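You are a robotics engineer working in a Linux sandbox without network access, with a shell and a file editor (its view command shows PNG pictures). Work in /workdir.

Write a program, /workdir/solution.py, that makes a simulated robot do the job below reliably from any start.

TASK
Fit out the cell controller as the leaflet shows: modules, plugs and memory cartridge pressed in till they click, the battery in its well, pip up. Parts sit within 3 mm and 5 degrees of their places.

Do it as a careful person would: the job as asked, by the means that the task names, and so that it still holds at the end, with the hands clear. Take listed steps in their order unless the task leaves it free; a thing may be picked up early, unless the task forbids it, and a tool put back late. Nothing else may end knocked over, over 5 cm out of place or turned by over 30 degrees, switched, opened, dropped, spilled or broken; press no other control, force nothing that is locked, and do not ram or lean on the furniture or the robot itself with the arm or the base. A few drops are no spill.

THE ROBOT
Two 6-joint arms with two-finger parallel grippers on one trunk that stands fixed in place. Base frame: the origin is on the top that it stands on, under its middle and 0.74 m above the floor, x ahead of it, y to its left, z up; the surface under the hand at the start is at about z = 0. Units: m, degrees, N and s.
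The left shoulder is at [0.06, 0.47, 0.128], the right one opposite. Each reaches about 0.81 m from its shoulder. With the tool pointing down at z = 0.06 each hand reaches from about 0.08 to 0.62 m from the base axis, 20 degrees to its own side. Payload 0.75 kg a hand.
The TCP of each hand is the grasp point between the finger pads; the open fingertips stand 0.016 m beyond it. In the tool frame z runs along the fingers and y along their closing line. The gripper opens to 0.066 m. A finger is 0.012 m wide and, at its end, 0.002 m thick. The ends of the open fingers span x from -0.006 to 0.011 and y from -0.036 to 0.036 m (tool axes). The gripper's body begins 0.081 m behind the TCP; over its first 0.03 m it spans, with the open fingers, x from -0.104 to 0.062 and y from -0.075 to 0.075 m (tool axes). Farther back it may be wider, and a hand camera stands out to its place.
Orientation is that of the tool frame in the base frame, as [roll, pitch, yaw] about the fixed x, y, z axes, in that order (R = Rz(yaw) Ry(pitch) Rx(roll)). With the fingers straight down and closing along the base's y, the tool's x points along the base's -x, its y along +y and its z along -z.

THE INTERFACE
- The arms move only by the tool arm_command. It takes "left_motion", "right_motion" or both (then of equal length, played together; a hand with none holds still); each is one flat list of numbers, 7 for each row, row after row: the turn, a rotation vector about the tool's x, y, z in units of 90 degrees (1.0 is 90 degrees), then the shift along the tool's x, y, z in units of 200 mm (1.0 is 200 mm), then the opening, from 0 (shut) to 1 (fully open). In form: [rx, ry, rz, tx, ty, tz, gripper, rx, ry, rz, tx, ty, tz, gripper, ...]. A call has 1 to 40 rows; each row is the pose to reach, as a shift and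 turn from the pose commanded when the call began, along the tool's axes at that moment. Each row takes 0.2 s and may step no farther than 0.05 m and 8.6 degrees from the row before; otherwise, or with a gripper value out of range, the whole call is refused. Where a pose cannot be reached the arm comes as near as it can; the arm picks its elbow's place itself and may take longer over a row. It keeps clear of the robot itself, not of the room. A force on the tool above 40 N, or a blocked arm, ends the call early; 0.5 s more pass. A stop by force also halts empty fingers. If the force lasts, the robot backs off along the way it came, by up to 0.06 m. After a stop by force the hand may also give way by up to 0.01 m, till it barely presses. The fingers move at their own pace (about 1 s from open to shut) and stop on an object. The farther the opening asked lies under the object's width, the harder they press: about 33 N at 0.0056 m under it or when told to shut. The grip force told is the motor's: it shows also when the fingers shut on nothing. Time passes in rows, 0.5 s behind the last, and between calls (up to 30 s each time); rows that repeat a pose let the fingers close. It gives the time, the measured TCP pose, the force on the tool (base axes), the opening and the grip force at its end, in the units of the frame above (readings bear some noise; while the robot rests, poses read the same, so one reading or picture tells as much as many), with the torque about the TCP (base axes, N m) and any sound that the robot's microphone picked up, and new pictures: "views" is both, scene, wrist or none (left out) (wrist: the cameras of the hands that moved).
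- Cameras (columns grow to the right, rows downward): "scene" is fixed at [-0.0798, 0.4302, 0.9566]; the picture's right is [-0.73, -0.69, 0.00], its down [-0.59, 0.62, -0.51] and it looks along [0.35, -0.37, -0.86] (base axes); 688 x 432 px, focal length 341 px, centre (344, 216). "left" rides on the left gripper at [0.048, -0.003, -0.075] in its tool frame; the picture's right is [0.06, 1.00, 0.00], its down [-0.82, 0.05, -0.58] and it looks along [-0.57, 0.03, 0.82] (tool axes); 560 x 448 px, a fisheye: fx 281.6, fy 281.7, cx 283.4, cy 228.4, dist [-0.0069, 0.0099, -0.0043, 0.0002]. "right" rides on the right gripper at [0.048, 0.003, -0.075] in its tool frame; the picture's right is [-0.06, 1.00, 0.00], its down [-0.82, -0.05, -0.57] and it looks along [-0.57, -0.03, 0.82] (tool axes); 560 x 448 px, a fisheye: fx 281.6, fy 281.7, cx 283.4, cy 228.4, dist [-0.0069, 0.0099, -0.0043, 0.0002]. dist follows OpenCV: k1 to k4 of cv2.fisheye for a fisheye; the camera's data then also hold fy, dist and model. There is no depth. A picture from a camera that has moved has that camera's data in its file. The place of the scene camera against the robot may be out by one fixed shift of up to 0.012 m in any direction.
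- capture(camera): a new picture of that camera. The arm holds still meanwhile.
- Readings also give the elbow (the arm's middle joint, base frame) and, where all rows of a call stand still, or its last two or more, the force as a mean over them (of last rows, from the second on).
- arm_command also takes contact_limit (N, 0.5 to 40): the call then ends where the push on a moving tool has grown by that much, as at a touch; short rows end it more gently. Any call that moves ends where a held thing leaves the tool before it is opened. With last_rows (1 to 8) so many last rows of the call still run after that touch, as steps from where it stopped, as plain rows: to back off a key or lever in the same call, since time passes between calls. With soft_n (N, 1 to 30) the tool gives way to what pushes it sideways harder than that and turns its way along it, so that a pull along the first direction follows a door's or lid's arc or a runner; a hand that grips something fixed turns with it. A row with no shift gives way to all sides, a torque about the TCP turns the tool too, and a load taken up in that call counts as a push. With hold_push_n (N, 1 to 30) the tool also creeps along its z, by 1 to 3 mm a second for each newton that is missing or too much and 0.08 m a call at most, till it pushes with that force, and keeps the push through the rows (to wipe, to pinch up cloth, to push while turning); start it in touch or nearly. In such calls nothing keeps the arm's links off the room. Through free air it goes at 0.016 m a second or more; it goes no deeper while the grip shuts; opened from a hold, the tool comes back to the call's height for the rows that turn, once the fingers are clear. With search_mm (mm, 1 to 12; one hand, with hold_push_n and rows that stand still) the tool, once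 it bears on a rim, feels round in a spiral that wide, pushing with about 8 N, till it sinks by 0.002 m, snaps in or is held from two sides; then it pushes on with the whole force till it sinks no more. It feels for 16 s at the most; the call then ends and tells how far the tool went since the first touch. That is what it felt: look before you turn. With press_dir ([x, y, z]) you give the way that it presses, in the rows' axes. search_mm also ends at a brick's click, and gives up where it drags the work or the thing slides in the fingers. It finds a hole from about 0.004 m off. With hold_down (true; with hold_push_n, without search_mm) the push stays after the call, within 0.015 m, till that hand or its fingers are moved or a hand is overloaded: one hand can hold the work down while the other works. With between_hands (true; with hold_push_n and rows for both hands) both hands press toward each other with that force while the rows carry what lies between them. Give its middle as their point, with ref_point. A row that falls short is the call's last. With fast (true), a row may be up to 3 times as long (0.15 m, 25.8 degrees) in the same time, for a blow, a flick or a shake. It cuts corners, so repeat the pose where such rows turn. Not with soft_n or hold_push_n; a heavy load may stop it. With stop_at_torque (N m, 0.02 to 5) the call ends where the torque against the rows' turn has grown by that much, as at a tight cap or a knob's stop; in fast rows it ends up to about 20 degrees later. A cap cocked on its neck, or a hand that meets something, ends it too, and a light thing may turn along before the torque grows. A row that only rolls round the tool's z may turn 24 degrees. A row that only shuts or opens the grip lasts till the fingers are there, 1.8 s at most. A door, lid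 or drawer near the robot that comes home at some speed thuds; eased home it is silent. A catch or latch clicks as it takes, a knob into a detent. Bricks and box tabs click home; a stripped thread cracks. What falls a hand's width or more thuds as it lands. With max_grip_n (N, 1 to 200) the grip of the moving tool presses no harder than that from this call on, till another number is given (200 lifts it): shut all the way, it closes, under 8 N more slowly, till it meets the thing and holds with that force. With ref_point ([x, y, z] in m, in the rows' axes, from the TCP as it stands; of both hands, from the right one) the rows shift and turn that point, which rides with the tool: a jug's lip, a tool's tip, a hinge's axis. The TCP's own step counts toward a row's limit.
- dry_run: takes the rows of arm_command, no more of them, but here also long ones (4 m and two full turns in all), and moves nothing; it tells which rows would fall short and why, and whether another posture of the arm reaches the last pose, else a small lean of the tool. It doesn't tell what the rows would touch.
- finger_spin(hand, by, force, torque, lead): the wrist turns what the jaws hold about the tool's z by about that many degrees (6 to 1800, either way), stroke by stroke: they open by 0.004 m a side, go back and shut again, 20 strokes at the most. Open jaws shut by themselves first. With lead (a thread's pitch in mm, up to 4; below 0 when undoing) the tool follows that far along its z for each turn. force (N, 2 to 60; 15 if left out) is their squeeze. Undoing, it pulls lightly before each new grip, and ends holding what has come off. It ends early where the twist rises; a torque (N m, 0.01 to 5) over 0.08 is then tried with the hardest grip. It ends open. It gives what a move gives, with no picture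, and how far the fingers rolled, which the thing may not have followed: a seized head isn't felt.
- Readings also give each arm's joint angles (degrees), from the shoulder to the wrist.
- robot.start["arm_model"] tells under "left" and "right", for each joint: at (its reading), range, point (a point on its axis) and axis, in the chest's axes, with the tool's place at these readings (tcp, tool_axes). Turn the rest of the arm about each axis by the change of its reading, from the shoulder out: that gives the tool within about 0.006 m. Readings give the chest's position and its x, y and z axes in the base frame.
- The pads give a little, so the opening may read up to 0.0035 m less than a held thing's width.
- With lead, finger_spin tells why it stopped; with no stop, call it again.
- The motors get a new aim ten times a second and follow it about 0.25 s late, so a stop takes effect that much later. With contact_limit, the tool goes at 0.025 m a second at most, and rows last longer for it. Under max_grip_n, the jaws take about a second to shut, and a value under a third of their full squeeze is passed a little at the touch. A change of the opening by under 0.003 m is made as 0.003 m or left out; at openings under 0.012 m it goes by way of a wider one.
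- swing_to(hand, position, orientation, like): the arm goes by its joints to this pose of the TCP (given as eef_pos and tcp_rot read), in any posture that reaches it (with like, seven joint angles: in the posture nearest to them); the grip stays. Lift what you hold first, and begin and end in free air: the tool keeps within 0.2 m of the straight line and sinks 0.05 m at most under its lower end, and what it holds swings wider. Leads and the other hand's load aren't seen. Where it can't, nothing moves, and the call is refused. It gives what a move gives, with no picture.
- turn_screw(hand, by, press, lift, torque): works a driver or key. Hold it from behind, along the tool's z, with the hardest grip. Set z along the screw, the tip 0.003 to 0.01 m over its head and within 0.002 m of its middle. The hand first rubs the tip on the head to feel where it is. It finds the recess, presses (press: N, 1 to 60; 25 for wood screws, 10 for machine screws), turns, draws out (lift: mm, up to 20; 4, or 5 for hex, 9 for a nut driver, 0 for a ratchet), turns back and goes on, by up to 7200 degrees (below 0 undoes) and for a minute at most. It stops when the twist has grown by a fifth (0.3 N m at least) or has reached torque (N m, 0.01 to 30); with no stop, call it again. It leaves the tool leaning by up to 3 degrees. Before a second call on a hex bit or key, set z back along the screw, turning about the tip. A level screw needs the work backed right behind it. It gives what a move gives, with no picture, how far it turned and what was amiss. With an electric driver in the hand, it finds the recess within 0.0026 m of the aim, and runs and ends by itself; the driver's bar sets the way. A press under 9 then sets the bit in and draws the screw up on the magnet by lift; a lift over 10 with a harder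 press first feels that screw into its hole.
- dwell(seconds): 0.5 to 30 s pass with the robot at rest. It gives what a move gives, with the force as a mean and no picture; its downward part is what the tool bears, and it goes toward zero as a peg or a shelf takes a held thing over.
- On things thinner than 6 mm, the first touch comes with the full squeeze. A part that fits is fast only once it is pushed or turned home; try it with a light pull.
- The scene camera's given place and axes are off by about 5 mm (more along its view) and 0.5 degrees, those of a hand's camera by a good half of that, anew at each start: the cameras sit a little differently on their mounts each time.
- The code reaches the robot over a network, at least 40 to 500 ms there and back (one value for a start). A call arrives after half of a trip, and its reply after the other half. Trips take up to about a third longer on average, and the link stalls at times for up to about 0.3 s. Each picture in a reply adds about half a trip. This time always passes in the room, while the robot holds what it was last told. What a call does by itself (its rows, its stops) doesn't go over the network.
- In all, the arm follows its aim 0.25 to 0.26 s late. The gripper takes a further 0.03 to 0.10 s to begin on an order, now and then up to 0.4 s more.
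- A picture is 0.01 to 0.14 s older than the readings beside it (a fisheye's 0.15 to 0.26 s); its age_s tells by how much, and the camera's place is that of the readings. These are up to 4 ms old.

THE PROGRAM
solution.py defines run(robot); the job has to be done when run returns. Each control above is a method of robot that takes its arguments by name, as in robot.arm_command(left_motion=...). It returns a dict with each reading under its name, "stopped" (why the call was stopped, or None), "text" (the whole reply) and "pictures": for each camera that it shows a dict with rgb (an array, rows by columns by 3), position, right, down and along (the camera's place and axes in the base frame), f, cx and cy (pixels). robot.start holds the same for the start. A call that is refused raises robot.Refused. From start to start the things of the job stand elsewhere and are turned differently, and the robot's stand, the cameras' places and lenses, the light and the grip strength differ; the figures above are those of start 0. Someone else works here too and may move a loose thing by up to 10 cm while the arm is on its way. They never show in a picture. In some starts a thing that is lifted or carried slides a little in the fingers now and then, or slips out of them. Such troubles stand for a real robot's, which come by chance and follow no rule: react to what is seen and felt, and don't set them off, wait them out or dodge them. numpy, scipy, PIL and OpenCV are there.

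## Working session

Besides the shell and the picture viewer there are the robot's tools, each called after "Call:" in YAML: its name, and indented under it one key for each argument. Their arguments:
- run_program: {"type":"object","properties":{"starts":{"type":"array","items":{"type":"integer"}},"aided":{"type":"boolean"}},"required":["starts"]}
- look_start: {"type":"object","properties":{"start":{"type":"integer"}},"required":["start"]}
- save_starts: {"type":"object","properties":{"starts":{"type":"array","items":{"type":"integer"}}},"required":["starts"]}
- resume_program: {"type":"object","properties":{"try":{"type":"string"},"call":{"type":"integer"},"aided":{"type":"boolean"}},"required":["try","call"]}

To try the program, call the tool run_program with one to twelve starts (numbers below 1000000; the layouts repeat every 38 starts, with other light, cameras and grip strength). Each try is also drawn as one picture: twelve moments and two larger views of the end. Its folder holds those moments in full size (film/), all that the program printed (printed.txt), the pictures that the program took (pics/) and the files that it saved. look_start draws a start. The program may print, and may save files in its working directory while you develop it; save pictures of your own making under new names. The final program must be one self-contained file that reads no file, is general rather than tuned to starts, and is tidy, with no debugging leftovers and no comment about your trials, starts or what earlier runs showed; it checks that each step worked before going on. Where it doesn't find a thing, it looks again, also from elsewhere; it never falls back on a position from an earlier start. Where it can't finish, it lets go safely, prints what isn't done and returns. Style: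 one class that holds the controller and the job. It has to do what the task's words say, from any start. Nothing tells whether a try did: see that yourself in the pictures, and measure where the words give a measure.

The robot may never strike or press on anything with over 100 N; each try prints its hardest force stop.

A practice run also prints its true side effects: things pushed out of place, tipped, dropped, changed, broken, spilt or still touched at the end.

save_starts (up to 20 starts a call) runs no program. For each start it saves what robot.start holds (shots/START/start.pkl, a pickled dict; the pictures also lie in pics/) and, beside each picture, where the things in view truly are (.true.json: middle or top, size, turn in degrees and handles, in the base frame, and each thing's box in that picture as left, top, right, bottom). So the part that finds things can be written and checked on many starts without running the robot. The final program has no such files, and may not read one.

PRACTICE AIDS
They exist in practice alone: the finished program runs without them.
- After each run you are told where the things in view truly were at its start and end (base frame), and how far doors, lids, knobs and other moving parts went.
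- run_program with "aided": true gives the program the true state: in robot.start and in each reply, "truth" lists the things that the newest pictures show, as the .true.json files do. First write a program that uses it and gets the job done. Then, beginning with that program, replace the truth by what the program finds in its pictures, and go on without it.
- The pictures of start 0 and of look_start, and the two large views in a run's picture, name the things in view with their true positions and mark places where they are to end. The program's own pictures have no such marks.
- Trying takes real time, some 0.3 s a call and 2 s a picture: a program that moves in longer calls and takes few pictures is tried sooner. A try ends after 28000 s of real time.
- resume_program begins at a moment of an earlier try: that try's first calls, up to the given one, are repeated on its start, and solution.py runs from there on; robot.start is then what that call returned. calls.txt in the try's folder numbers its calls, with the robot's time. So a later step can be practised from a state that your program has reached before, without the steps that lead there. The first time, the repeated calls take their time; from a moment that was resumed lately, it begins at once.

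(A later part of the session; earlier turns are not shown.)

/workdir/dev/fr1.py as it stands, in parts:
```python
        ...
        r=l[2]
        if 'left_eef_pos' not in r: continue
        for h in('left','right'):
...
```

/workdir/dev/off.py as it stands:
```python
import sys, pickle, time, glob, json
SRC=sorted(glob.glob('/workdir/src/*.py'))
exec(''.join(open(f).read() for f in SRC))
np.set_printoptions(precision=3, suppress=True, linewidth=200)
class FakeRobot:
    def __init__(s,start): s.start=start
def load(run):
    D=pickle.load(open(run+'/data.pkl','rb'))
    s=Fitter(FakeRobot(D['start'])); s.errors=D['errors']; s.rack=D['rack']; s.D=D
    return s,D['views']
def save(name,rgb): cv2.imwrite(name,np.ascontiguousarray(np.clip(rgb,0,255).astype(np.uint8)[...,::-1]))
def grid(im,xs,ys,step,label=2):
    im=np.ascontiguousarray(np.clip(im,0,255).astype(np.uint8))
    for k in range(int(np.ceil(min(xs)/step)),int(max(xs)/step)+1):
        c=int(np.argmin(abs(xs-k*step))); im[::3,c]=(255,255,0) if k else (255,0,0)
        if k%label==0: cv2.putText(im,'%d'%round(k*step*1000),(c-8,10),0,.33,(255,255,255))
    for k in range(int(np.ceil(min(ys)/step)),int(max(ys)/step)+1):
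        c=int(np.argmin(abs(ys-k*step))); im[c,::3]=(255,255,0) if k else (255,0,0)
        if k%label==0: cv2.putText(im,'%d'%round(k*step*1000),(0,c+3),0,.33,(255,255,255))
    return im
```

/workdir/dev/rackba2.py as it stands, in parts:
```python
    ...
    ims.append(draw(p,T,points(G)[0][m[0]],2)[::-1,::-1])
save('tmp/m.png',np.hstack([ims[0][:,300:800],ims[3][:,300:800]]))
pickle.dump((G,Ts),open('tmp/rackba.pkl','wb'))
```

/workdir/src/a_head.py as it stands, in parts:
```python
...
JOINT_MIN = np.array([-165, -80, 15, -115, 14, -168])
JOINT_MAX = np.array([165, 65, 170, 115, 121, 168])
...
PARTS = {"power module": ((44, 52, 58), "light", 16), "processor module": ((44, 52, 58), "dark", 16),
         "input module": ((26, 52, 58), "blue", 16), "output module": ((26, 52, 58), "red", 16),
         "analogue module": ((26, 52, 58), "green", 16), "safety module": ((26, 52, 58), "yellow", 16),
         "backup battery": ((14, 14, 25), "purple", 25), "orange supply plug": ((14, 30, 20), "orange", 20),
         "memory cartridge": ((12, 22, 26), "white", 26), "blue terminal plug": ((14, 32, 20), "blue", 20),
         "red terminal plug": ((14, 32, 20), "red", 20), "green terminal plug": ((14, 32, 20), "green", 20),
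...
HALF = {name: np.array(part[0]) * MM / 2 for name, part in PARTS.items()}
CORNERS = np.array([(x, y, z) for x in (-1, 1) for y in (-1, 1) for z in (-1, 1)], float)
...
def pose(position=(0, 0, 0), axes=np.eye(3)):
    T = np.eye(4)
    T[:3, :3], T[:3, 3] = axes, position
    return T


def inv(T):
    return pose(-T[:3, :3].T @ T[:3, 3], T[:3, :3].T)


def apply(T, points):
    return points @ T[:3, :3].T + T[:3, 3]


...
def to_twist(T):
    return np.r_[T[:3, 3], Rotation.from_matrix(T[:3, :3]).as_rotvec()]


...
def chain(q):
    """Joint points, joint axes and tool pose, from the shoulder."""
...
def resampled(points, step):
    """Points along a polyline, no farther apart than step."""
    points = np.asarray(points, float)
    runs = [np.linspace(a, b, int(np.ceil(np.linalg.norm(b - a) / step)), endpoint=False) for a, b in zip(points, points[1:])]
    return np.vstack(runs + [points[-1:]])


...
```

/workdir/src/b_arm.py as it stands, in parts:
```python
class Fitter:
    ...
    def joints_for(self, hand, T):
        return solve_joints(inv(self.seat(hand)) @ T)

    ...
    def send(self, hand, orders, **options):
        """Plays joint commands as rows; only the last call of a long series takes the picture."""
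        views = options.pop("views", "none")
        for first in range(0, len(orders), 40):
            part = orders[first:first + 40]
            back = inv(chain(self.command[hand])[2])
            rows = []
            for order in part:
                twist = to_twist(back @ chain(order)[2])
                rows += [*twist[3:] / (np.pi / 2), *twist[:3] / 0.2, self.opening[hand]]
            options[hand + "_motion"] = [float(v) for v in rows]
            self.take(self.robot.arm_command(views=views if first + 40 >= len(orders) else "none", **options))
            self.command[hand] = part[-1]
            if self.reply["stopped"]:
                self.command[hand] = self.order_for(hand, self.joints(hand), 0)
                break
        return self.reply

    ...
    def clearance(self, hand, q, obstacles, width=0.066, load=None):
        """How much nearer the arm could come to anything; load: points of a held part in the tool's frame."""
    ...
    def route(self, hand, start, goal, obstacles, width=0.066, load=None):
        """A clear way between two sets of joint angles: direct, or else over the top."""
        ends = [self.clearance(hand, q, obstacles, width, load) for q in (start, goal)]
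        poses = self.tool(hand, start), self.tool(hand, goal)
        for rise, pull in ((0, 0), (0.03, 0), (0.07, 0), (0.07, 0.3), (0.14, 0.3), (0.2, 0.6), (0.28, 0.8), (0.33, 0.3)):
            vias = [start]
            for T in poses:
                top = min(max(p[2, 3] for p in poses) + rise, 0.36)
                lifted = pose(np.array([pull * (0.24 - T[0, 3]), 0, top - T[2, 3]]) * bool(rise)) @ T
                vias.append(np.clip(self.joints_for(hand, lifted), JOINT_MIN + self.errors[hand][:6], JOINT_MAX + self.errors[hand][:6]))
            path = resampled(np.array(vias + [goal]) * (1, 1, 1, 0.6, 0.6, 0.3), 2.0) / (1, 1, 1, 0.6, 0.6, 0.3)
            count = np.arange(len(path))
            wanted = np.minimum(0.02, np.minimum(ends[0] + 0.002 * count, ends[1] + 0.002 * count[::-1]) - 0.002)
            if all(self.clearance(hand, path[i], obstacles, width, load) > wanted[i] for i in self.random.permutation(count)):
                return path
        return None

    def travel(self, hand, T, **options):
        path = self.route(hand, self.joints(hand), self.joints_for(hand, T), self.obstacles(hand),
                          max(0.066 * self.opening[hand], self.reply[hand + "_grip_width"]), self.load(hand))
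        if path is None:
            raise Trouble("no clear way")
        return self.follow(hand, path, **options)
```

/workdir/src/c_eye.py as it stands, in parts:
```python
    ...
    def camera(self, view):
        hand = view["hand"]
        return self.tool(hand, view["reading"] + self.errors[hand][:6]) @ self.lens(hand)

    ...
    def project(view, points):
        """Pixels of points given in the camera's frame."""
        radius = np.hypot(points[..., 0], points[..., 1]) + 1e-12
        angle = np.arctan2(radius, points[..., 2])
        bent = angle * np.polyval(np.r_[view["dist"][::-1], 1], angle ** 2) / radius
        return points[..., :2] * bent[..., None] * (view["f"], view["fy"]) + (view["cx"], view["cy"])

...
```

Call:
run_program:
  starts: [0,2,3,5,8,11,17,22,24,35]
  aided: true

```text
start 0: the program crashed; ended at 181 s after 49 calls; force stops 0; side effects: none; picture: runs/009_start0/film.png
truly, at the start (base frame, m): backup battery middle [0.47, 0.346, 0.013], turned 126.0 degrees; power module middle [0.181, 0.007, 0.022], turned -87.0 degrees; processor module middle [0.365, 0.306, 0.022], turned -152.0 degrees; input module middle [0.076, 0.302, 0.013], turned -165.0 degrees; output module middle [0.178, -0.238, 0.013], turned -92.0 degrees; analogue module middle [0.196, -0.329, 0.013], turned 157.0 degrees; safety module middle [0.431, -0.408, 0.013], turned -116.0 degrees; blue terminal plug middle [0.389, -0.287, 0.007], turned 132.0 degrees; red terminal plug middle [0.312, -0.299, 0.007], turned 101.0 degrees; green terminal plug middle [0.329, -0.358, 0.007], turned 161.0 degrees; yellow terminal plug middle [0.54, -0.245, 0.007], turned 106.0 degrees; orange supply plug middle [0.242, 0.211, 0.007],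 turned 87.0 degrees; memory cartridge middle [0.304, 0.217, 0.006], turned 34.0 degrees; leaflet middle [0.556, 0.091, 0.133], turned -86.0 degrees
truly, at the end (base frame, m): backup battery middle [0.47, 0.346, 0.013], turned 126.0 degrees; power module middle [0.181, 0.007, 0.022], turned -87.0 degrees; processor module middle [0.365, 0.306, 0.022], turned -152.0 degrees; input module middle [0.076, 0.302, 0.013], turned -165.0 degrees; output module middle [0.178, -0.238, 0.013], turned -92.0 degrees; analogue module middle [0.196, -0.329, 0.013], turned 157.0 degrees; safety module middle [0.431, -0.408, 0.013], turned -116.0 degrees; blue terminal plug middle [0.389, -0.287, 0.007], turned 132.0 degrees; red terminal plug middle [0.312, -0.299, 0.007], turned 101.0 degrees; green terminal plug middle [0.329, -0.358, 0.007], turned 161.0 degrees; yellow terminal plug middle [0.54, -0.245, 0.007], turned 106.0 degrees; orange supply plug middle [0.242, 0.211, 0.007], turned 87.0 degrees; memory cartridge middle [0.304, 0.217, 0.006], turned 34.0 degrees; leaflet middle [0.556, 0.091, 0.133], turned -86.0 degrees
rack [0.297 0.032] -89.9 14 83.0
Traceback (most recent call last):
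  File "solution.py", line 655, in run
    s.park(h)
    ~~~~~~^^^
  File "solution.py", line 587, in park
    s.travel(h, s.down([0.25, SHOULDER[h][1], 0.25], 0))
    ~~~~~~~~^^^^^^^^^^^^^^^^^^^^^^^^^^^^^^^^^^^^^^^^^^^^
  File "solution.py", line 357, in travel
    raise Trouble("no clear way")
<run_path>.Trouble: no clear way

start 2: the program crashed; ended at 150 s after 37 calls; force stops 0; side effects: none; picture: runs/009_start2/film.png
truly, at the start (base frame, m): backup battery middle [0.318, 0.112, 0.013], turned 52.0 degrees; power module middle [0.174, 0.329, 0.022], turned 76.0 degrees; processor module middle [0.376, 0.261, 0.022], turned 107.0 degrees; input module middle [0.169, 0.166, 0.013], turned 52.0 degrees; output module middle [0.423, -0.143, 0.013], turned -88.0 degrees; analogue module middle [0.23, -0.472, 0.013], turned 140.0 degrees; safety module middle [0.375, -0.401, 0.013], turned 133.0 degrees; blue terminal plug middle [0.313, -0.305, 0.007], turned -163.0 degrees; red terminal plug middle [0.413, -0.027, 0.007], turned 63.0 degrees; green terminal plug middle [0.41, -0.23, 0.007], turned 128.0 degrees; yellow terminal plug middle [0.314, -0.251, 0.007], turned -99.0 degrees; orange supply plug middle [0.398, 0.076, 0.007], turned -7.0 degrees; memory cartridge middle [0.383, 0.184, 0.006], turned 65.0 degrees; leaflet middle [0.617, -0.064, 0.133], turned -78.0 degrees
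truly, at the end (base frame, m): backup battery middle [0.318, 0.112, 0.013], turned 52.0 degrees; power module middle [0.174, 0.329, 0.022], turned 76.0 degrees; processor module middle [0.376, 0.261, 0.022], turned 107.0 degrees; input module middle [0.169, 0.166, 0.013], turned 52.0 degrees; output module middle [0.423, -0.143, 0.013], turned -88.0 degrees; analogue module middle [0.23, -0.472, 0.013], turned 140.0 degrees; safety module middle [0.375, -0.401, 0.013], turned 133.0 degrees; blue terminal plug middle [0.313, -0.305, 0.007], turned -163.0 degrees; red terminal plug middle [0.413, -0.027, 0.007], turned 63.0 degrees; green terminal plug middle [0.41, -0.23, 0.007], turned 128.0 degrees; yellow terminal plug middle [0.314, -0.251, 0.007], turned -99.0 degrees; orange supply plug middle [0.398, 0.076, 0.007], turned -7.0 degrees; memory cartridge middle [0.383, 0.184, 0.006], turned 65.0 degrees
rack [ 0.298 -0.068] -90.3 15 95.3
Traceback (most recent call last):
  File "solution.py", line 655, in run
    s.park(h)
    ~~~~~~^^^
  File "solution.py", line 587, in park
    s.travel(h, s.down([0.25, SHOULDER[h][1], 0.25], 0))
    ~~~~~~~~^^^^^^^^^^^^^^^^^^^^^^^^^^^^^^^^^^^^^^^^^^^^
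  File "solution.py", line 357, in travel
    raise Trouble("no clear way")
<run_path>.Trouble: no clear way

start 3: the program ran to its end; ended at 196 s after 50 calls; force stops 0; side effects: none; picture: runs/009_start3/film.png
truly, at the start (base frame, m): backup battery middle [0.381, 0.391, 0.013], turned -153.0 degrees; power module middle [0.279, 0.297, 0.022], turned 109.0 degrees; processor module middle [0.093, -0.086, 0.022], turned 22.0 degrees; input module middle [0.164, 0.03, 0.013], turned 102.0 degrees; output module middle [0.142, -0.341, 0.013], turned 12.0 degrees; analogue module middle [0.301, -0.401, 0.013], turned -29.0 degrees; safety module middle [0.191, -0.088, 0.013], turned -107.0 degrees; blue terminal plug middle [0.39, -0.132, 0.007], turned 126.0 degrees; red terminal plug middle [0.225, -0.304, 0.007], turned 95.0 degrees; green terminal plug middle [0.563, -0.405, 0.007], turned 51.0 degrees; yellow terminal plug middle [0.436, -0.432, 0.007], turned -150.0 degrees; orange supply plug middle [0.386, 0.021, 0.007], turned 123.0 degrees; memory cartridge middle [0.304, 0.208, 0.006], turned -65.0 degrees; leaflet middle [0.554, 0.01, 0.133], turned -86.0 degrees
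truly, at the end (base frame, m): backup battery middle [0.381, 0.391, 0.013], turned -153.0 degrees; power module middle [0.279, 0.297, 0.022], turned 109.0 degrees; processor module middle [0.093, -0.086, 0.022], turned 22.0 degrees; input module middle [0.164, 0.03, 0.013], turned 102.0 degrees; output module middle [0.142, -0.341, 0.013], turned 12.0 degrees; analogue module middle [0.301, -0.401, 0.013], turned -29.0 degrees; safety module middle [0.191, -0.088, 0.013], turned -107.0 degrees; blue terminal plug middle [0.39, -0.132, 0.007], turned 126.0 degrees; red terminal plug middle [0.225, -0.304, 0.007], turned 95.0 degrees; green terminal plug middle [0.563, -0.405, 0.007], turned 51.0 degrees; yellow terminal plug middle [0.436, -0.432, 0.007], turned -150.0 degrees; orange supply plug middle [0.386, 0.021, 0.007], turned 123.0 degrees; memory cartridge middle [0.304, 0.208, 0.006], turned -65.0 degrees
rack [ 0.293 -0.072] -90.4 14 93.5

start 5: the program crashed; ended at 12 s after 6 calls; force stops 0; side effects: none; picture: runs/009_start5/film.png
truly, at the start (base frame, m): backup battery middle [0.088, 0.287, 0.013], turned -122.0 degrees; power module middle [0.281, 0.18, 0.022], turned -28.0 degrees; processor module middle [0.414, 0.406, 0.022], turned -83.0 degrees; input module middle [0.235, 0.362, 0.013], turned -105.0 degrees; output module middle [0.034, -0.214, 0.013], turned -109.0 degrees; analogue module middle [0.295, -0.104, 0.013], turned -23.0 degrees; safety module middle [0.229, 0.079, 0.013], turned 161.0 degrees; blue terminal plug middle [0.158, -0.229, 0.007], turned 76.0 degrees; red terminal plug middle [0.201, -0.334, 0.007], turned -5.0 degrees; green terminal plug middle [0.252, -0.23, 0.007], turned 122.0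 degrees; yellow terminal plug middle [0.283, 0.017, 0.007], turned -106.0 degrees; orange supply plug middle [0.235, 0.002, 0.007], turned -102.0 degrees; memory cartridge middle [0.151, 0.222, 0.006], turned -64.0 degrees; leaflet middle [0.457, 0.083, 0.133], turned -88.0 degrees
truly, at the end (base frame, m): backup battery middle [0.088, 0.287, 0.013], turned -122.0 degrees; power module middle [0.281, 0.18, 0.022], turned -28.0 degrees; processor module middle [0.414, 0.406, 0.022], turned -83.0 degrees; input module middle [0.235, 0.362, 0.013], turned -105.0 degrees; output module middle [0.034, -0.214, 0.013], turned -109.0 degrees; analogue module middle [0.295, -0.104, 0.013], turned -23.0 degrees; safety module middle [0.229, 0.079, 0.013], turned 161.0 degrees; blue terminal plug middle [0.158, -0.229, 0.007], turned 76.0 degrees; red terminal plug middle [0.201, -0.334, 0.007], turned -5.0 degrees; green terminal plug middle [0.252, -0.23, 0.007], turned 122.0 degrees; yellow terminal plug middle [0.283, 0.017, 0.007], turned -106.0 degrees; orange supply plug middle [0.235, 0.002, 0.007], turned -102.0 degrees; memory cartridge middle [0.151, 0.222, 0.006], turned -64.0 degrees; leaflet middle [0.457, 0.083, 0.133], turned -88.0 degrees
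Traceback (most recent call last):
  File "solution.py", line 640, in run
    s.setup()
    ~~~~~~~^^
  File "solution.py", line 631, in setup
    W = cam @ T; s.rack = pose([W[0, 3], W[1, 3], 0], turn(Z, heading(W[:3, 0])))
        ~~~~^~~
ValueError: matmul: Input operand 1 does not have enough dimensions (has 0, gufunc core with signature (n?,k),(k,m?)->(n?,m?) requires 1)

start 8: the program ran to its end; ended at 191 s after 51 calls; force stops 0; side effects: none; picture: runs/009_start8/film.png
truly, at the start (base frame, m): backup battery middle [0.14, 0.181, 0.013], turned -172.0 degrees; power module middle [0.45, 0.458, 0.022], turned 26.0 degrees; processor module middle [0.375, 0.213, 0.022], turned -156.0 degrees; input module middle [0.41, 0.326, 0.013], turned 154.0 degrees; output module middle [0.11, -0.052, 0.013], turned -80.0 degrees; analogue module middle [0.211, -0.298, 0.013], turned -45.0 degrees; safety module middle [0.325, -0.248, 0.013], turned 163.0 degrees; blue terminal plug middle [0.328, 0.061, 0.007], turned 58.0 degrees; red terminal plug middle [0.379, -0.133, 0.007], turned -82.0 degrees; green terminal plug middle [0.377, -0.335, 0.007], turned -18.0 degrees; yellow terminal plug middle [0.297, -0.413, 0.007], turned 12.0 degrees; orange supply plug middle [0.081, 0.217, 0.007], turned -152.0 degrees; memory cartridge middle [0.167, 0.266, 0.006], turned 102.0 degrees; leaflet middle [0.556, 0.035, 0.133], turned -97.0 degrees
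truly, at the end (base frame, m): backup battery middle [0.14, 0.181, 0.013], turned -172.0 degrees; power module middle [0.45, 0.458, 0.022], turned 26.0 degrees; processor module middle [0.375, 0.213, 0.022], turned -156.0 degrees; input module middle [0.41, 0.326, 0.013], turned 154.0 degrees; output module middle [0.11, -0.052, 0.013], turned -80.0 degrees; analogue module middle [0.211, -0.298, 0.013], turned -45.0 degrees; safety module middle [0.325, -0.248, 0.013], turned 163.0 degrees; blue terminal plug middle [0.328, 0.061, 0.007], turned 58.0 degrees; red terminal plug middle [0.379, -0.133, 0.007], turned -82.0 degrees; green terminal plug middle [0.377, -0.335, 0.007], turned -18.0 degrees; yellow terminal plug middle [0.297, -0.413, 0.007], turned 12.0 degrees; orange supply plug middle [0.081, 0.217, 0.007], turned -152.0 degrees; memory cartridge middle [0.167, 0.266, 0.006], turned 102.0 degrees
rack [0.246 0.03 ] -89.8 14 92.7

start 11: the program ran to its end; ended at 187 s after 50 calls; force stops 0; side effects: none; picture: runs/009_start11/film.png
truly, at the start (base frame, m): backup battery middle [0.333, 0.131, 0.013], turned -150.0 degrees; power module middle [0.3, 0.208, 0.022], turned -79.0 degrees; processor module middle [0.409, -0.002, 0.022], turned -12.0 degrees; input module middle [0.13, 0.053, 0.013], turned -92.0 degrees; output module middle [0.415, -0.257, 0.013], turned 9.0 degrees; analogue module middle [0.081, -0.239, 0.013], turned -15.0 degrees; safety module middle [0.182, -0.079, 0.013], turned -34.0 degrees; blue terminal plug middle [0.241, -0.324, 0.007], turned -123.0 degrees; red terminal plug middle [0.29, -0.368, 0.007], turned 177.0 degrees; green terminal plug middle [0.205, -0.167, 0.007], turned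 36.0 degrees; yellow terminal plug middle [0.338, -0.301, 0.007], turned 36.0 degrees; orange supply plug middle [0.449, 0.262, 0.007], turned -134.0 degrees; memory cartridge middle [0.426, -0.106, 0.006], turned 19.0 degrees; leaflet middle [0.611, -0.131, 0.133], turned -103.0 degrees
truly, at the end (base frame, m): backup battery middle [0.333, 0.131, 0.013], turned -150.0 degrees; power module middle [0.3, 0.208, 0.022], turned -79.0 degrees; processor module middle [0.409, -0.002, 0.022], turned -12.0 degrees; input module middle [0.13, 0.053, 0.013], turned -92.0 degrees; output module middle [0.415, -0.257, 0.013], turned 9.0 degrees; analogue module middle [0.081, -0.239, 0.013], turned -15.0 degrees; safety module middle [0.182, -0.079, 0.013], turned -34.0 degrees; blue terminal plug middle [0.241, -0.324, 0.007], turned -123.0 degrees; red terminal plug middle [0.29, -0.368, 0.007], turned 177.0 degrees; green terminal plug middle [0.205, -0.167, 0.007], turned 36.0 degrees; yellow terminal plug middle [0.338, -0.301, 0.007], turned 36.0 degrees; orange supply plug middle [0.449, 0.262, 0.007], turned -134.0 degrees; memory cartridge middle [0.426, -0.106, 0.006], turned 19.0 degrees
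rack [ 0.294 -0.068] -89.9 15 88.6

start 17: the program ran to its end; ended at 223 s after 53 calls; force stops 0; side effects: none; picture: runs/009_start17/film.png
truly, at the start (base frame, m): backup battery middle [0.16, 0.34, 0.013], turned -32.0 degrees; power module middle [0.342, 0.233, 0.022], turned 178.0 degrees; processor module middle [0.423, 0.315, 0.022], turned 179.0 degrees; input module middle [0.346, 0.473, 0.013], turned -88.0 degrees; output module middle [0.344, -0.348, 0.013], turned 163.0 degrees; analogue module middle [0.236, -0.297, 0.013], turned -36.0 degrees; safety module middle [0.113, -0.229, 0.013], turned -67.0 degrees; blue terminal plug middle [0.342, -0.455, 0.007], turned -140.0 degrees; red terminal plug middle [0.383, 0.045, 0.007], turned 51.0 degrees; green terminal plug middle [0.338, -0.027, 0.007], turned 31.0 degrees; yellow terminal plug middle [0.128, -0.136, 0.007], turned 61.0 degrees; orange supply plug middle [0.332, 0.333, 0.007], turned -53.0 degrees; memory cartridge middle [0.265, 0.281, 0.006], turned 35.0 degrees
truly, at the end (base frame, m): backup battery middle [0.16, 0.34, 0.013], turned -32.0 degrees; power module middle [0.342, 0.233, 0.022], turned 178.0 degrees; processor module middle [0.423, 0.315, 0.022], turned 179.0 degrees; input module middle [0.346, 0.473, 0.013], turned -88.0 degrees; output module middle [0.344, -0.348, 0.013], turned 163.0 degrees; analogue module middle [0.236, -0.297, 0.013], turned -36.0 degrees; safety module middle [0.113, -0.229, 0.013], turned -67.0 degrees; blue terminal plug middle [0.342, -0.455, 0.007], turned -140.0 degrees; red terminal plug middle [0.383, 0.045, 0.007], turned 51.0 degrees; green terminal plug middle [0.338, -0.027, 0.007], turned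 31.0 degrees; yellow terminal plug middle [0.128, -0.136, 0.007], turned 61.0 degrees; orange supply plug middle [0.332, 0.333, 0.007], turned -53.0 degrees; memory cartridge middle [0.265, 0.281, 0.006], turned 35.0 degrees
rack [0.244 0.033] -90.1 14 114.1

start 22: the program ran to its end; ended at 192 s after 52 calls; force stops 0; side effects: none; picture: runs/009_start22/film.png
truly, at the start (base frame, m): backup battery middle [0.22, 0.25, 0.013], turned -176.0 degrees; power module middle [0.417, 0.236, 0.022], turned 16.0 degrees; processor module middle [0.039, 0.184, 0.022], turned 170.0 degrees; input module middle [0.252, 0.308, 0.013], turned 25.0 degrees; output module middle [0.281, -0.434, 0.013], turned 111.0 degrees; analogue module middle [0.331, -0.092, 0.013], turned -166.0 degrees; safety module middle [0.274, -0.304, 0.013], turned 44.0 degrees; blue terminal plug middle [0.162, -0.228, 0.007], turned 101.0 degrees; red terminal plug middle [0.316, 0.018, 0.007], turned 77.0 degrees; green terminal plug middle [0.23, -0.237, 0.007], turned 106.0 degrees; yellow terminal plug middle [0.27, -0.19, 0.007], turned 63.0 degrees; orange supply plug middle [0.1, 0.264, 0.007], turned -78.0 degrees; memory cartridge middle [0.08, -0.06, 0.006], turned -100.0 degrees; leaflet middle [0.514, -0.087, 0.133], turned -86.0 degrees
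truly, at the end (base frame, m): backup battery middle [0.22, 0.25, 0.013], turned -176.0 degrees; power module middle [0.417, 0.236, 0.022], turned 16.0 degrees; processor module middle [0.039, 0.184, 0.022], turned 170.0 degrees; input module middle [0.252, 0.308, 0.013], turned 25.0 degrees; output module middle [0.281, -0.434, 0.013], turned 111.0 degrees; analogue module middle [0.331, -0.092, 0.013], turned -166.0 degrees; safety module middle [0.274, -0.304, 0.013], turned 44.0 degrees; blue terminal plug middle [0.162, -0.228, 0.007], turned 101.0 degrees; red terminal plug middle [0.316, 0.018, 0.007], turned 77.0 degrees; green terminal plug middle [0.23, -0.237, 0.007], turned 106.0 degrees; yellow terminal plug middle [0.27, -0.19, 0.007], turned 63.0 degrees; orange supply plug middle [0.1, 0.264, 0.007], turned -78.0 degrees; memory cartridge middle [0.095, 0.031, 0.006], turned -99.0 degrees
rack [ 0.192 -0.022] -90.1 13 82.4

start 24: the program crashed; ended at 58 s after 15 calls; force stops 0; side effects: none; picture: runs/009_start24/film.png
truly, at the start (base frame, m): backup battery middle [0.352, 0.371, 0.013], turned -69.0 degrees; power module middle [0.212, 0.548, 0.022], turned 47.0 degrees; processor module middle [0.354, 0.481, 0.022], turned 174.0 degrees; input module middle [0.143, 0.336, 0.013], turned 12.0 degrees; output module middle [0.3, -0.02, 0.013], turned 100.0 degrees; analogue module middle [0.02, -0.108, 0.013], turned 47.0 degrees; safety module middle [0.329, -0.128, 0.013], turned 49.0 degrees; blue terminal plug middle [0.066, -0.267, 0.007], turned -8.0 degrees; red terminal plug middle [0.331, 0.057, 0.007], turned 63.0 degrees; green terminal plug middle [0.144, -0.143, 0.007], turned 42.0 degrees; yellow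 terminal plug middle [0.134, -0.275, 0.007], turned 37.0 degrees; orange supply plug middle [0.288, 0.258, 0.007], turned 65.0 degrees; memory cartridge middle [0.047, 0.161, 0.006], turned 50.0 degrees; leaflet middle [0.484, 0.181, 0.133], turned -92.0 degrees
truly, at the end (base frame, m): backup battery middle [0.352, 0.371, 0.013], turned -69.0 degrees; power module middle [0.212, 0.548, 0.022], turned 47.0 degrees; processor module middle [0.354, 0.481, 0.022], turned 174.0 degrees; input module middle [0.143, 0.336, 0.013], turned 12.0 degrees; output module middle [0.3, -0.02, 0.013], turned 100.0 degrees; analogue module middle [0.02, -0.108, 0.013], turned 47.0 degrees; safety module middle [0.329, -0.128, 0.013], turned 49.0 degrees; blue terminal plug middle [0.066, -0.267, 0.007], turned -8.0 degrees; red terminal plug middle [0.331, 0.057, 0.007], turned 63.0 degrees; green terminal plug middle [0.144, -0.143, 0.007], turned 42.0 degrees; yellow terminal plug middle [0.134, -0.275, 0.007], turned 37.0 degrees; orange supply plug middle [0.288, 0.258, 0.007], turned 65.0 degrees; memory cartridge middle [0.047, 0.161, 0.006], turned 50.0 degrees; leaflet middle [0.484, 0.181, 0.133], turned -92.0 degrees
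Traceback (most recent call last):
  File "solution.py", line 640, in run
    s.setup()
    ~~~~~~~^^
  File "solution.py", line 633, in setup
    s.calib('left', n); s.park('left'); s.calib('right', n)
                        ~~~~~~^^^^^^^^
  File "solution.py", line 587, in park
    s.travel(h, s.down([0.25, SHOULDER[h][1], 0.25], 0))
    ~~~~~~~~^^^^^^^^^^^^^^^^^^^^^^^^^^^^^^^^^^^^^^^^^^^^
  File "solution.py", line 358, in travel
    return self.follow(hand, path, **options)
           ~~~~~~~~~~~^^^^^^^^^^^^^^^^^^^^^^^
  File "solution.py", line 262, in follow
    return self.send(hand, orders, **options)
           ~~~~~~~~~^^^^^^^^^^^^^^^^^^^^^^^^^
  File "solution.py", line 241, in send
    self.take(self.robot.arm_command(views=views if first + 40 >= len(orders) else "none", **options))
              ~~~~~~~~~~~~~~~~~~~~~~^^^^^^^^^^^^^^^^^^^^^^^^^^^^^^^^^^^^^^^^^^^^^^^^^^^^^^^^^^^^^^^^^
  File "solution.py", line 572, in f
    r = getattr(s.r, name)(**kw)
Refused: row 1 steps farther than a row can; nothing moved

start 35: the program crashed; ended at 37 s after 13 calls; force stops 0; side effects: none; picture: runs/009_start35/film.png
truly, at the start (base frame, m): backup battery middle [0.135, 0.154, 0.013], turned 49.0 degrees; power module middle [0.251, 0.106, 0.022], turned -77.0 degrees; processor module middle [-0.015, 0.122, 0.022], turned -26.0 degrees; input module middle [0.066, 0.283, 0.013], turned -26.0 degrees; output module middle [0.246, -0.067, 0.013], turned 145.0 degrees; analogue module middle [0.19, -0.251, 0.013], turned 21.0 degrees; safety module middle [-0.005, -0.168, 0.013], turned 88.0 degrees; blue terminal plug middle [0.228, -0.165, 0.007], turned 170.0 degrees; red terminal plug middle [0.366, -0.282, 0.007], turned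 -64.0 degrees; green terminal plug middle [0.204, -0.367, 0.007], turned 36.0 degrees; yellow terminal plug middle [0.043, -0.255, 0.007], turned 177.0 degrees; orange supply plug middle [0.167, 0.299, 0.007], turned 112.0 degrees; memory cartridge middle [0.092, 0.209, 0.006], turned 5.0 degrees; leaflet middle [0.408, -0.01, 0.133], turned -92.0 degrees
truly, at the end (base frame, m): power module middle [0.251, 0.106, 0.022], turned -77.0 degrees; processor module middle [-0.015, 0.122, 0.022], turned -26.0 degrees; input module middle [0.066, 0.283, 0.013], turned -26.0 degrees; output module middle [0.246, -0.067, 0.013], turned 145.0 degrees; analogue module middle [0.19, -0.251, 0.013], turned 21.0 degrees; safety module middle [-0.005, -0.168, 0.013], turned 88.0 degrees; blue terminal plug middle [0.228, -0.165, 0.007], turned 170.0 degrees; red terminal plug middle [0.366, -0.282, 0.007], turned -64.0 degrees; green terminal plug middle [0.204, -0.367, 0.007], turned 36.0 degrees; yellow terminal plug middle [0.043, -0.255, 0.007], turned 177.0 degrees; orange supply plug middle [0.167, 0.299, 0.007], turned 112.0 degrees; memory cartridge middle [0.092, 0.209, 0.006], turned 5.0 degrees; leaflet middle [0.408, -0.01, 0.133], turned -92.0 degrees
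Traceback (most recent call last):
  File "solution.py", line 640, in run
    s.setup()
    ~~~~~~~^^
  File "solution.py", line 633, in setup
    s.calib('left', n); s.park('left'); s.calib('right', n)
                        ~~~~~~^^^^^^^^
  File "solution.py", line 587, in park
    s.travel(h, s.down([0.25, SHOULDER[h][1], 0.25], 0))
    ~~~~~~~~^^^^^^^^^^^^^^^^^^^^^^^^^^^^^^^^^^^^^^^^^^^^
  File "solution.py", line 357, in travel
    raise Trouble("no clear way")
<run_path>.Trouble: no clear way
```

```bash
cd /workdir; for s in 0 24 35 22; do echo == $s; cut -c1-150 runs/009_start$s/log.txt | head -30; done; python3 - <<'E'
exec(open('dev/off.py').read())
for k in (0,2,35,24):
    s,V=load(f'runs/009_start{k}')
    l=s.D['log'][-1]; print(k,l[0],l[2]['stopped'],l[2]['left_joint angles'],l[2]['right_joint angles'],l[2]['left_eef_pos'],l[2]['right_eef_pos'])
    if k==24:
        for l in s.D['log'][-4:]: print(l[0],len(l[1].get('left_motion',[]))//7,l[2]['text'][:200].replace('\n',' '))
s,V=load('runs/009_start5'); save('tmp/m.png',V[0]['rgb'])
E
```

```text
== 0
first 0.5383238686776632 [0.304 0.034] -88.86542922348143
cal left score 0.56 [ 2.404  2.128  7.565 -0.613 -0.217 -0.35 ] [ 0.    -0.058 -0.05   1.773 -0.184  1.09  -0.245 -0.975 -3.095] 0.18 18.6 None
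cal left score 0.59 [ 1.327  2.128  1.458 -0.018 -0.199  0.145] [-0.    -0.189 -0.092  1.826  0.016  0.924 -0.87  -2.009 -2.828] 0.17 23.4 None
cal left score 0.62 [ 1.92  -1.273 -0.262 -0.573 -0.04   0.161] [-0.    -0.057 -0.221  1.81   0.133  0.667 -1.402 -1.83  -3.425] 0.19 29.5 None
cal left score 0.61 [-2.442 -2.198 -1.519 -0.787  0.046  0.862] [ 0.    -0.002 -0.135  1.852  0.157  0.514 -1.339 -1.718 -3.95 ] 0.15 33.0 None
cal left score 0.57 [ 1.855  0.231 -0.212 -0.144 -0.512 -0.245] [-0.     0.084 -0.234  1.829  0.276  0.613 -1.665 -1.324 -4.388] 0.15 37.2 None
cal left score 0.63 [-1.73   0.536 -1.112  0.049  0.484 -0.055] [-0.     0.038 -0.212  1.865  0.278  0.661 -1.604 -1.26  -4.19 ] 0.18 41.2 None
cal left score 0.62 [-2.581 -0.166 -1.304 -0.253  0.213 -0.056] [ 0.    -0.003 -0.14   1.898  0.299  0.673 -1.506 -1.179 -4.194] 0.21 43.4 None
cal right score 0.48 [ 26.628 -19.31    7.213   0.994  -6.237  -0.003] [0. 0. 0. 0. 0. 0. 0. 0. 0.] 0.15 52.3 None
cal right score 0.63 [ 6.674 -7.621 -1.805  1.339 -1.633  4.383] [ 0.152 -0.371 -0.305  1.207 -0.941 -3.794 -0.012  0.344 -0.122] 0.19 54.7 None
cal right score 0.60 [-2.577 -1.59  -4.507  0.335 -0.022  0.097] [-0.05  -0.436 -0.104  1.053 -0.97  -3.913  1.339  1.056  1.775] 0.17 61.9 None
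cal right score 0.64 [-0.061 -1.566 -2.096  0.214  0.218 -0.212] [-0.044 -0.318 -0.119  1.001 -1.098 -3.872  1.369  2.388  1.526] 0.15 66.8 None
cal right score 0.60 [ 1.462  1.136 -0.5    0.218 -0.211 -0.165] [-0.054 -0.372 -0.092  0.999 -1.091 -3.854  0.985  2.273  1.542] 0.20 74.2 None
cal right score 0.64 [-2.666  0.922 -0.364  0.298  0.164  0.388] [-0.065 -0.352 -0.145  1.014 -1.091 -3.966  1.277  1.971  1.947] 0.22 78.3 None
cal right score 0.70 [ 1.357  1.246 -0.384  0.236 -0.282 -0.183] [-0.086 -0.322 -0.164  1.03  -1.071 -3.979  1.214  1.931  1.898] 0.24 83.0 None
== 24
first 0.7381141595188341 [0.193 0.073] -94.45576071477043
cal left score 0.65 [-3.315 -7.404 -5.371 -2.12   1.091  1.547] [-0.    -0.21  -0.075 -1.363  0.579 -3.264  1.198  0.114 -1.254] 0.14 17.2 None
cal left score 0.66 [ 2.172  3.423  0.712  0.35  -0.301  0.129] [ 0.    -0.357  0.04  -1.56   0.701 -3.781  1.304 -0.747 -1.34 ] 0.19 22.5 None
cal left score 0.47 [23.262 -4.924 22.803  1.712 -4.317 -2.078] [ 0.    -0.357  0.04  -1.56   0.701 -3.781  1.304 -0.747 -1.34 ] 0.17 27.1 None
cal left score 0.64 [-1.151 -0.279  0.057  0.053 -0.149  0.365] [ 0.    -0.286  0.093 -1.645  0.578 -3.839  1.668 -1.036 -1.523] 0.14 37.2 None
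cal left score 0.63 [-1.48   0.09   1.14  -0.053  0.35   0.408] [ 0.    -0.369  0.155 -1.607  0.571 -4.062  1.859 -0.828 -2.107] 0.15 44.6 None
cal left score 0.62 [ 0.356 -1.624 -0.365 -0.453 -0.062  0.039] [-0.    -0.32   0.147 -1.555  0.573 -4.146  1.891 -0.735 -2.045] 0.17 49.8 None
cal left score 0.63 [-0.519  0.582  0.55   0.21   0.223  0.025] [-0.    -0.318  0.133 -1.562  0.606 -4.133  1.97  -0.673 -2.207] 0.19 57.2 None
== 35
first 0.28057963228140165 [ 0.373 -0.136] -82.7614424071107
cal left score 0.20 [-4.81  -7.568 11.777  1.747 -4.994  0.163] [-0.    -0.672 -0.573  0.568 -1.757 -0.914 -0.034  0.608 -1.587] 0.18 20.0 None
cal left score 0.34 [-41.731  -5.277  -6.727   4.215  -4.263   7.385] [-0.    -0.672 -0.573  0.568 -1.757 -0.914 -0.034  0.608 -1.587] 0.13 22.9 None
cal left score 0.28 [-43.96  -22.387  21.911  -2.147  -0.177   8.216] [-0.    -0.672 -0.573  0.568 -1.757 -0.914 -0.034  0.608 -1.587] 0.16 25.5 None
cal left score 0.18 [-28.564  -1.603  19.254   2.779  -2.063   2.525] [-0.    -0.672 -0.573  0.568 -1.757 -0.914 -0.034  0.608 -1.587] 0.21 28.4 None
cal left score 0.21 [-14.751 -31.142   6.042  -1.453  -4.553   2.49 ] [-0.    -0.672 -0.573  0.568 -1.757 -0.914 -0.034  0.608 -1.587] 0.18 31.0 None
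cal left score 0.33 [-20.623 -56.333  -0.395  -7.298  -5.037  -0.349] [-0.    -0.672 -0.573  0.568 -1.757 -0.914 -0.034  0.608 -1.587] 0.17 34.2 None
cal left score 0.30 [-56.338 -35.404  13.631  -2.874  -1.315   7.154] [-0.    -0.672 -0.573  0.568 -1.757 -0.914 -0.034  0.608 -1.587] 0.17 36.5 None
== 22
first 0.7587150223242033 [ 0.199 -0.025] -88.9462337047133
cal left score 0.72 [-10.202   0.06    4.9     0.228   0.081  -0.13 ] [-0.    -0.089  0.049 -1.187  0.27   1.39   1.943 -0.722 -2.83 ] 0.17 17.4 None
cal left score 0.76 [-3.026 -0.588 -1.213 -0.145  0.919  0.29 ] [ 0.    -0.068  0.053 -1.011  0.518  2.092  2.121  0.078 -2.475] 0.16 22.8 None
cal left score 0.76 [-3.994  1.81   1.965  0.333  0.436  0.389] [-0.    -0.12   0.253 -1.119  0.506  1.594  3.019  0.286 -4.008] 0.17 26.8 None
cal left score 0.73 [-0.072  1.437 -0.316  0.092  0.074  0.011] [-0.     0.036  0.139 -1.261  0.445  1.461  3.308 -0.027 -4.088] 0.18 30.0 None
cal left score 0.74 [ 0.203  1.512  0.218  0.069 -0.139 -0.182] [-0.     0.02   0.19  -1.315  0.438  1.412  3.393 -0.221 -4.221] 0.14 35.2 None
cal left score 0.48 [ 4.579 -6.552 17.618  1.997  0.307 -0.735] [-0.     0.02   0.19  -1.315  0.438  1.412  3.393 -0.221 -4.221] 0.17 40.4 None
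cal left score 0.75 [-0.605 -1.189 -0.757 -0.07  -0.041  0.17 ] [-0.     0.042  0.224 -1.325  0.355  1.469  3.507  0.181 -4.184] 0.18 42.6 None
cal right score 0.46 [  6.441 -10.368  12.004  -2.893   0.385   2.955] [0. 0. 0. 0. 0. 0. 0. 0. 0.] 0.15 52.0 None
cal right score 0.68 [-0.308  7.177 -0.39  -0.042  1.83   3.581] [ 1.013  0.044  0.1   -2.998  1.102 -2.036  0.12  -0.278 -0.115] 0.18 54.8 None
cal right score 0.76 [ 2.421  3.802 -1.017 -0.173 -0.671  0.328] [ 0.93   0.097  0.6   -2.904  0.658 -2.193 -0.3   -2.003 -2.604] 0.21 63.5 None
cal right score 0.76 [ 0.926 -1.753 -0.96  -0.228  0.244  0.331] [ 0.78   0.084  0.508 -2.783  0.73  -2.453 -0.453 -2.105 -1.294] 0.17 68.4 None
cal right score 0.80 [ 1.382  0.788  0.91   0.174 -0.409 -0.102] [ 0.748  0.143  0.435 -2.788  0.768 -2.523 -0.419 -2.143 -1.285] 0.21 73.1 None
cal right score 0.76 [ 1.57   0.698  1.465  0.179 -0.349 -0.068] [ 0.735  0.241  0.405 -2.847  0.791 -2.597 -0.427 -1.965 -1.575] 0.18 75.8 None
cal right score 0.70 [ 0.486 -1.574  0.492 -0.206 -0.076 -0.223] [ 0.709  0.32   0.332 -2.825  0.833 -2.631 -0.291 -1.689 -1.67 ] 0.21 82.4 None
0 arm_command None [4.4, 18.9, 0.0, 88.9, 22.6, 80.2, -149.3] [0.1, -31.6, 0.0, 114.7, -0.8, 98.2, 3.9] [0.4688, 0.3624, 0.1175] [0.2466, -0.4727, 0.2513]
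2 arm_command None [-0.9, -32.2, 0.0, 115.5, 6.3, 99.5, -0.6] [52.3, -27.1, 0.0, 147.1, -27.2, 84.8, -167.2] [0.2388, 0.4512, 0.2505] [0.1955, -0.4437, 0.1101]
35 arm_command None [79.6, 46.1, 0.0, 46.0, -22.5, 74.2, -126.0] [-0.1, -32.0, 0.0, 115.2, 0.2, 96.8, -0.2] [0.2415, -0.1117, 0.1021] [0.2495, -0.4699, 0.25]
24 arm_command None [56.9, 50.9, 0.0, 30.3, 32.4, 120.0, -115.3] [0.2, -32.3, 0.0, 115.5, 0.2, 96.6, -0.1] [0.25, 0.0083, 0.1569] [0.2487, -0.4687, 0.2491]
arm_command 2 t: 37.2 left_eef_pos: [0.2262, 0.16, 0.1229] left_tcp_rot: [-147.3, 20.6, 145.4] left_force: [6.2, -5.5, -0.1] left_torque: [0.09, 0.07, -0.17] left_grip_width: 0.066 left_gripper_force: 0.1 left_join
arm_command 31 t: 44.6 left_eef_pos: [0.2697, 0.0728, 0.1857] left_tcp_rot: [162.6, 25.4, -49.3] left_force: [-9.4, 13.2, -4.4] left_torque: [-0.22, -0.02, 0.09] left_grip_width: 0.066 left_gripper_force: 0.0 left_j
arm_command 20 t: 49.8 left_eef_pos: [0.0598, 0.1258, 0.1777] left_tcp_rot: [-155.8, -26.6, -77.8] left_force: [-0.6, -1.0, 4.8] left_torque: [0.2, -0.01, 0.15] left_grip_width: 0.066 left_gripper_force: 0.1 left_jo
arm_command 31 t: 57.2 left_eef_pos: [0.25, 0.0083, 0.1569] left_tcp_rot: [-177.7, 36.9, -2.6] left_force: [0.3, -1.5, 3.0] left_torque: [-0.1, 0.06, 0.05] left_grip_width: 0.066 left_gripper_force: 0.1 left_joint a
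```

View /workdir/tmp/m.png

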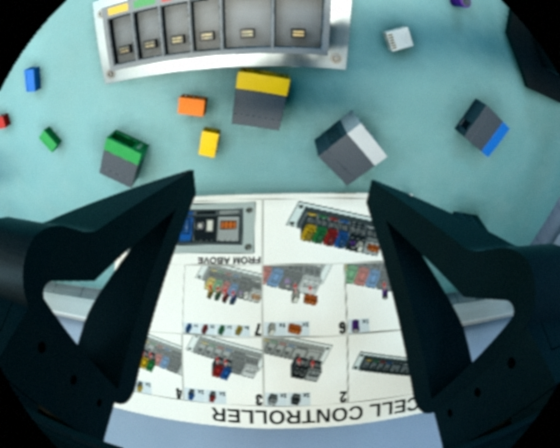

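```bash
cd /workdir; python3 - <<'E'
b=open('src/b_arm.py').read()
b=b.replace('''        views = options.pop("views", "none")
''','''        views = options.pop("views", "none")
        wanted, orders = orders, [self.command[hand]]
        for order in wanted:
            step = to_twist(inv(chain(orders[-1])[2]) @ chain(order)[2])
            count = 1 + int(max(np.linalg.norm(step[:3]) / 0.047, np.linalg.norm(step[3:]) / 0.144))
            orders += list(np.linspace(orders[-1], order, count + 1)[1:])
        orders = orders[1:]
''')
old=b[b.index('        for rise, pull in ((0, 0)'):b.index('    def travel(')]
new='''        low, high = JOINT_MIN + self.errors[hand][:6], JOINT_MAX + self.errors[hand][:6]
        scale = np.array([1, 1, 1, 0.6, 0.6, 0.3])
        for room in (0.02, 0.004):
            for rise, pull in ((0, 0), (0.03, 0), (0.07, 0), (0.07, 0.3), (0.14, 0.3), (0.2, 0.6), (0.3, 0.9), (0.3, 0.2)):
                top = min(max(T[2, 3] for T in poses) + rise, 0.36)
                vias = [self.joints_for(hand, pose((pull * (0.26 - T[0, 3]), 0, max(top - T[2, 3], 0))) @ T) for T in poses]
                stops = [start, *np.clip(vias, low, high), goal] if rise else [start, goal]
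                path = resampled(stops * scale, 2.0) / scale
                count = np.arange(len(path))
                wanted = np.minimum(room, np.minimum(ends[0] + room / 10 * count, ends[1] + room / 10 * count[::-1]) - 0.002)
                if all(self.clearance(hand, path[i], obstacles, width, load) > wanted[i] for i in self.random.permutation(count)):
                    return path
        return None

'''
b=b.replace(old,new)
open('src/b_arm.py','w').write(b)
E
python3 - <<'E'
exec(open('dev/off.py').read())
ims=[]
for k in (0,3,8,11,17,22):
    s,V=load(f'runs/009_start{k}'); seen=set()
    for v in V:
        n=v['tag']
        if n in PARTS and n not in seen:
            seen.add(n)
            T=v['where'][n]; M=inv(s.camera(v))@T
            c=s.project(v,M[:3,3]); r=(75 if 'module' in n else 45)
            S=150/(2*r); A=np.array([[S,0,75-S*c[0]],[0,S,75-S*c[1]]])
            im=cv2.warpAffine(v['rgb'],A,(150,150),flags=cv2.INTER_CUBIC)
            for cn in CORNERS:
                u=s.project(v,apply(M,cn*HALF[n]))*S+A[:,2]
                cv2.circle(im,np.int32(u),2,(255,255,0) if cn[2]>0 else (255,0,255),-1)
            ims.append((n,k,im[::-1,::-1]))
names=list(PARTS); W=np.zeros((150*6,150*13,3),np.uint8)
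for n,k,im in ims:
    i=(0,3,8,11,17,22).index(k); j=names.index(n); W[150*i:150*i+150,150*j:150*j+150]=im
save('tmp/m.png',W)
E
```

```text
(no output)
```

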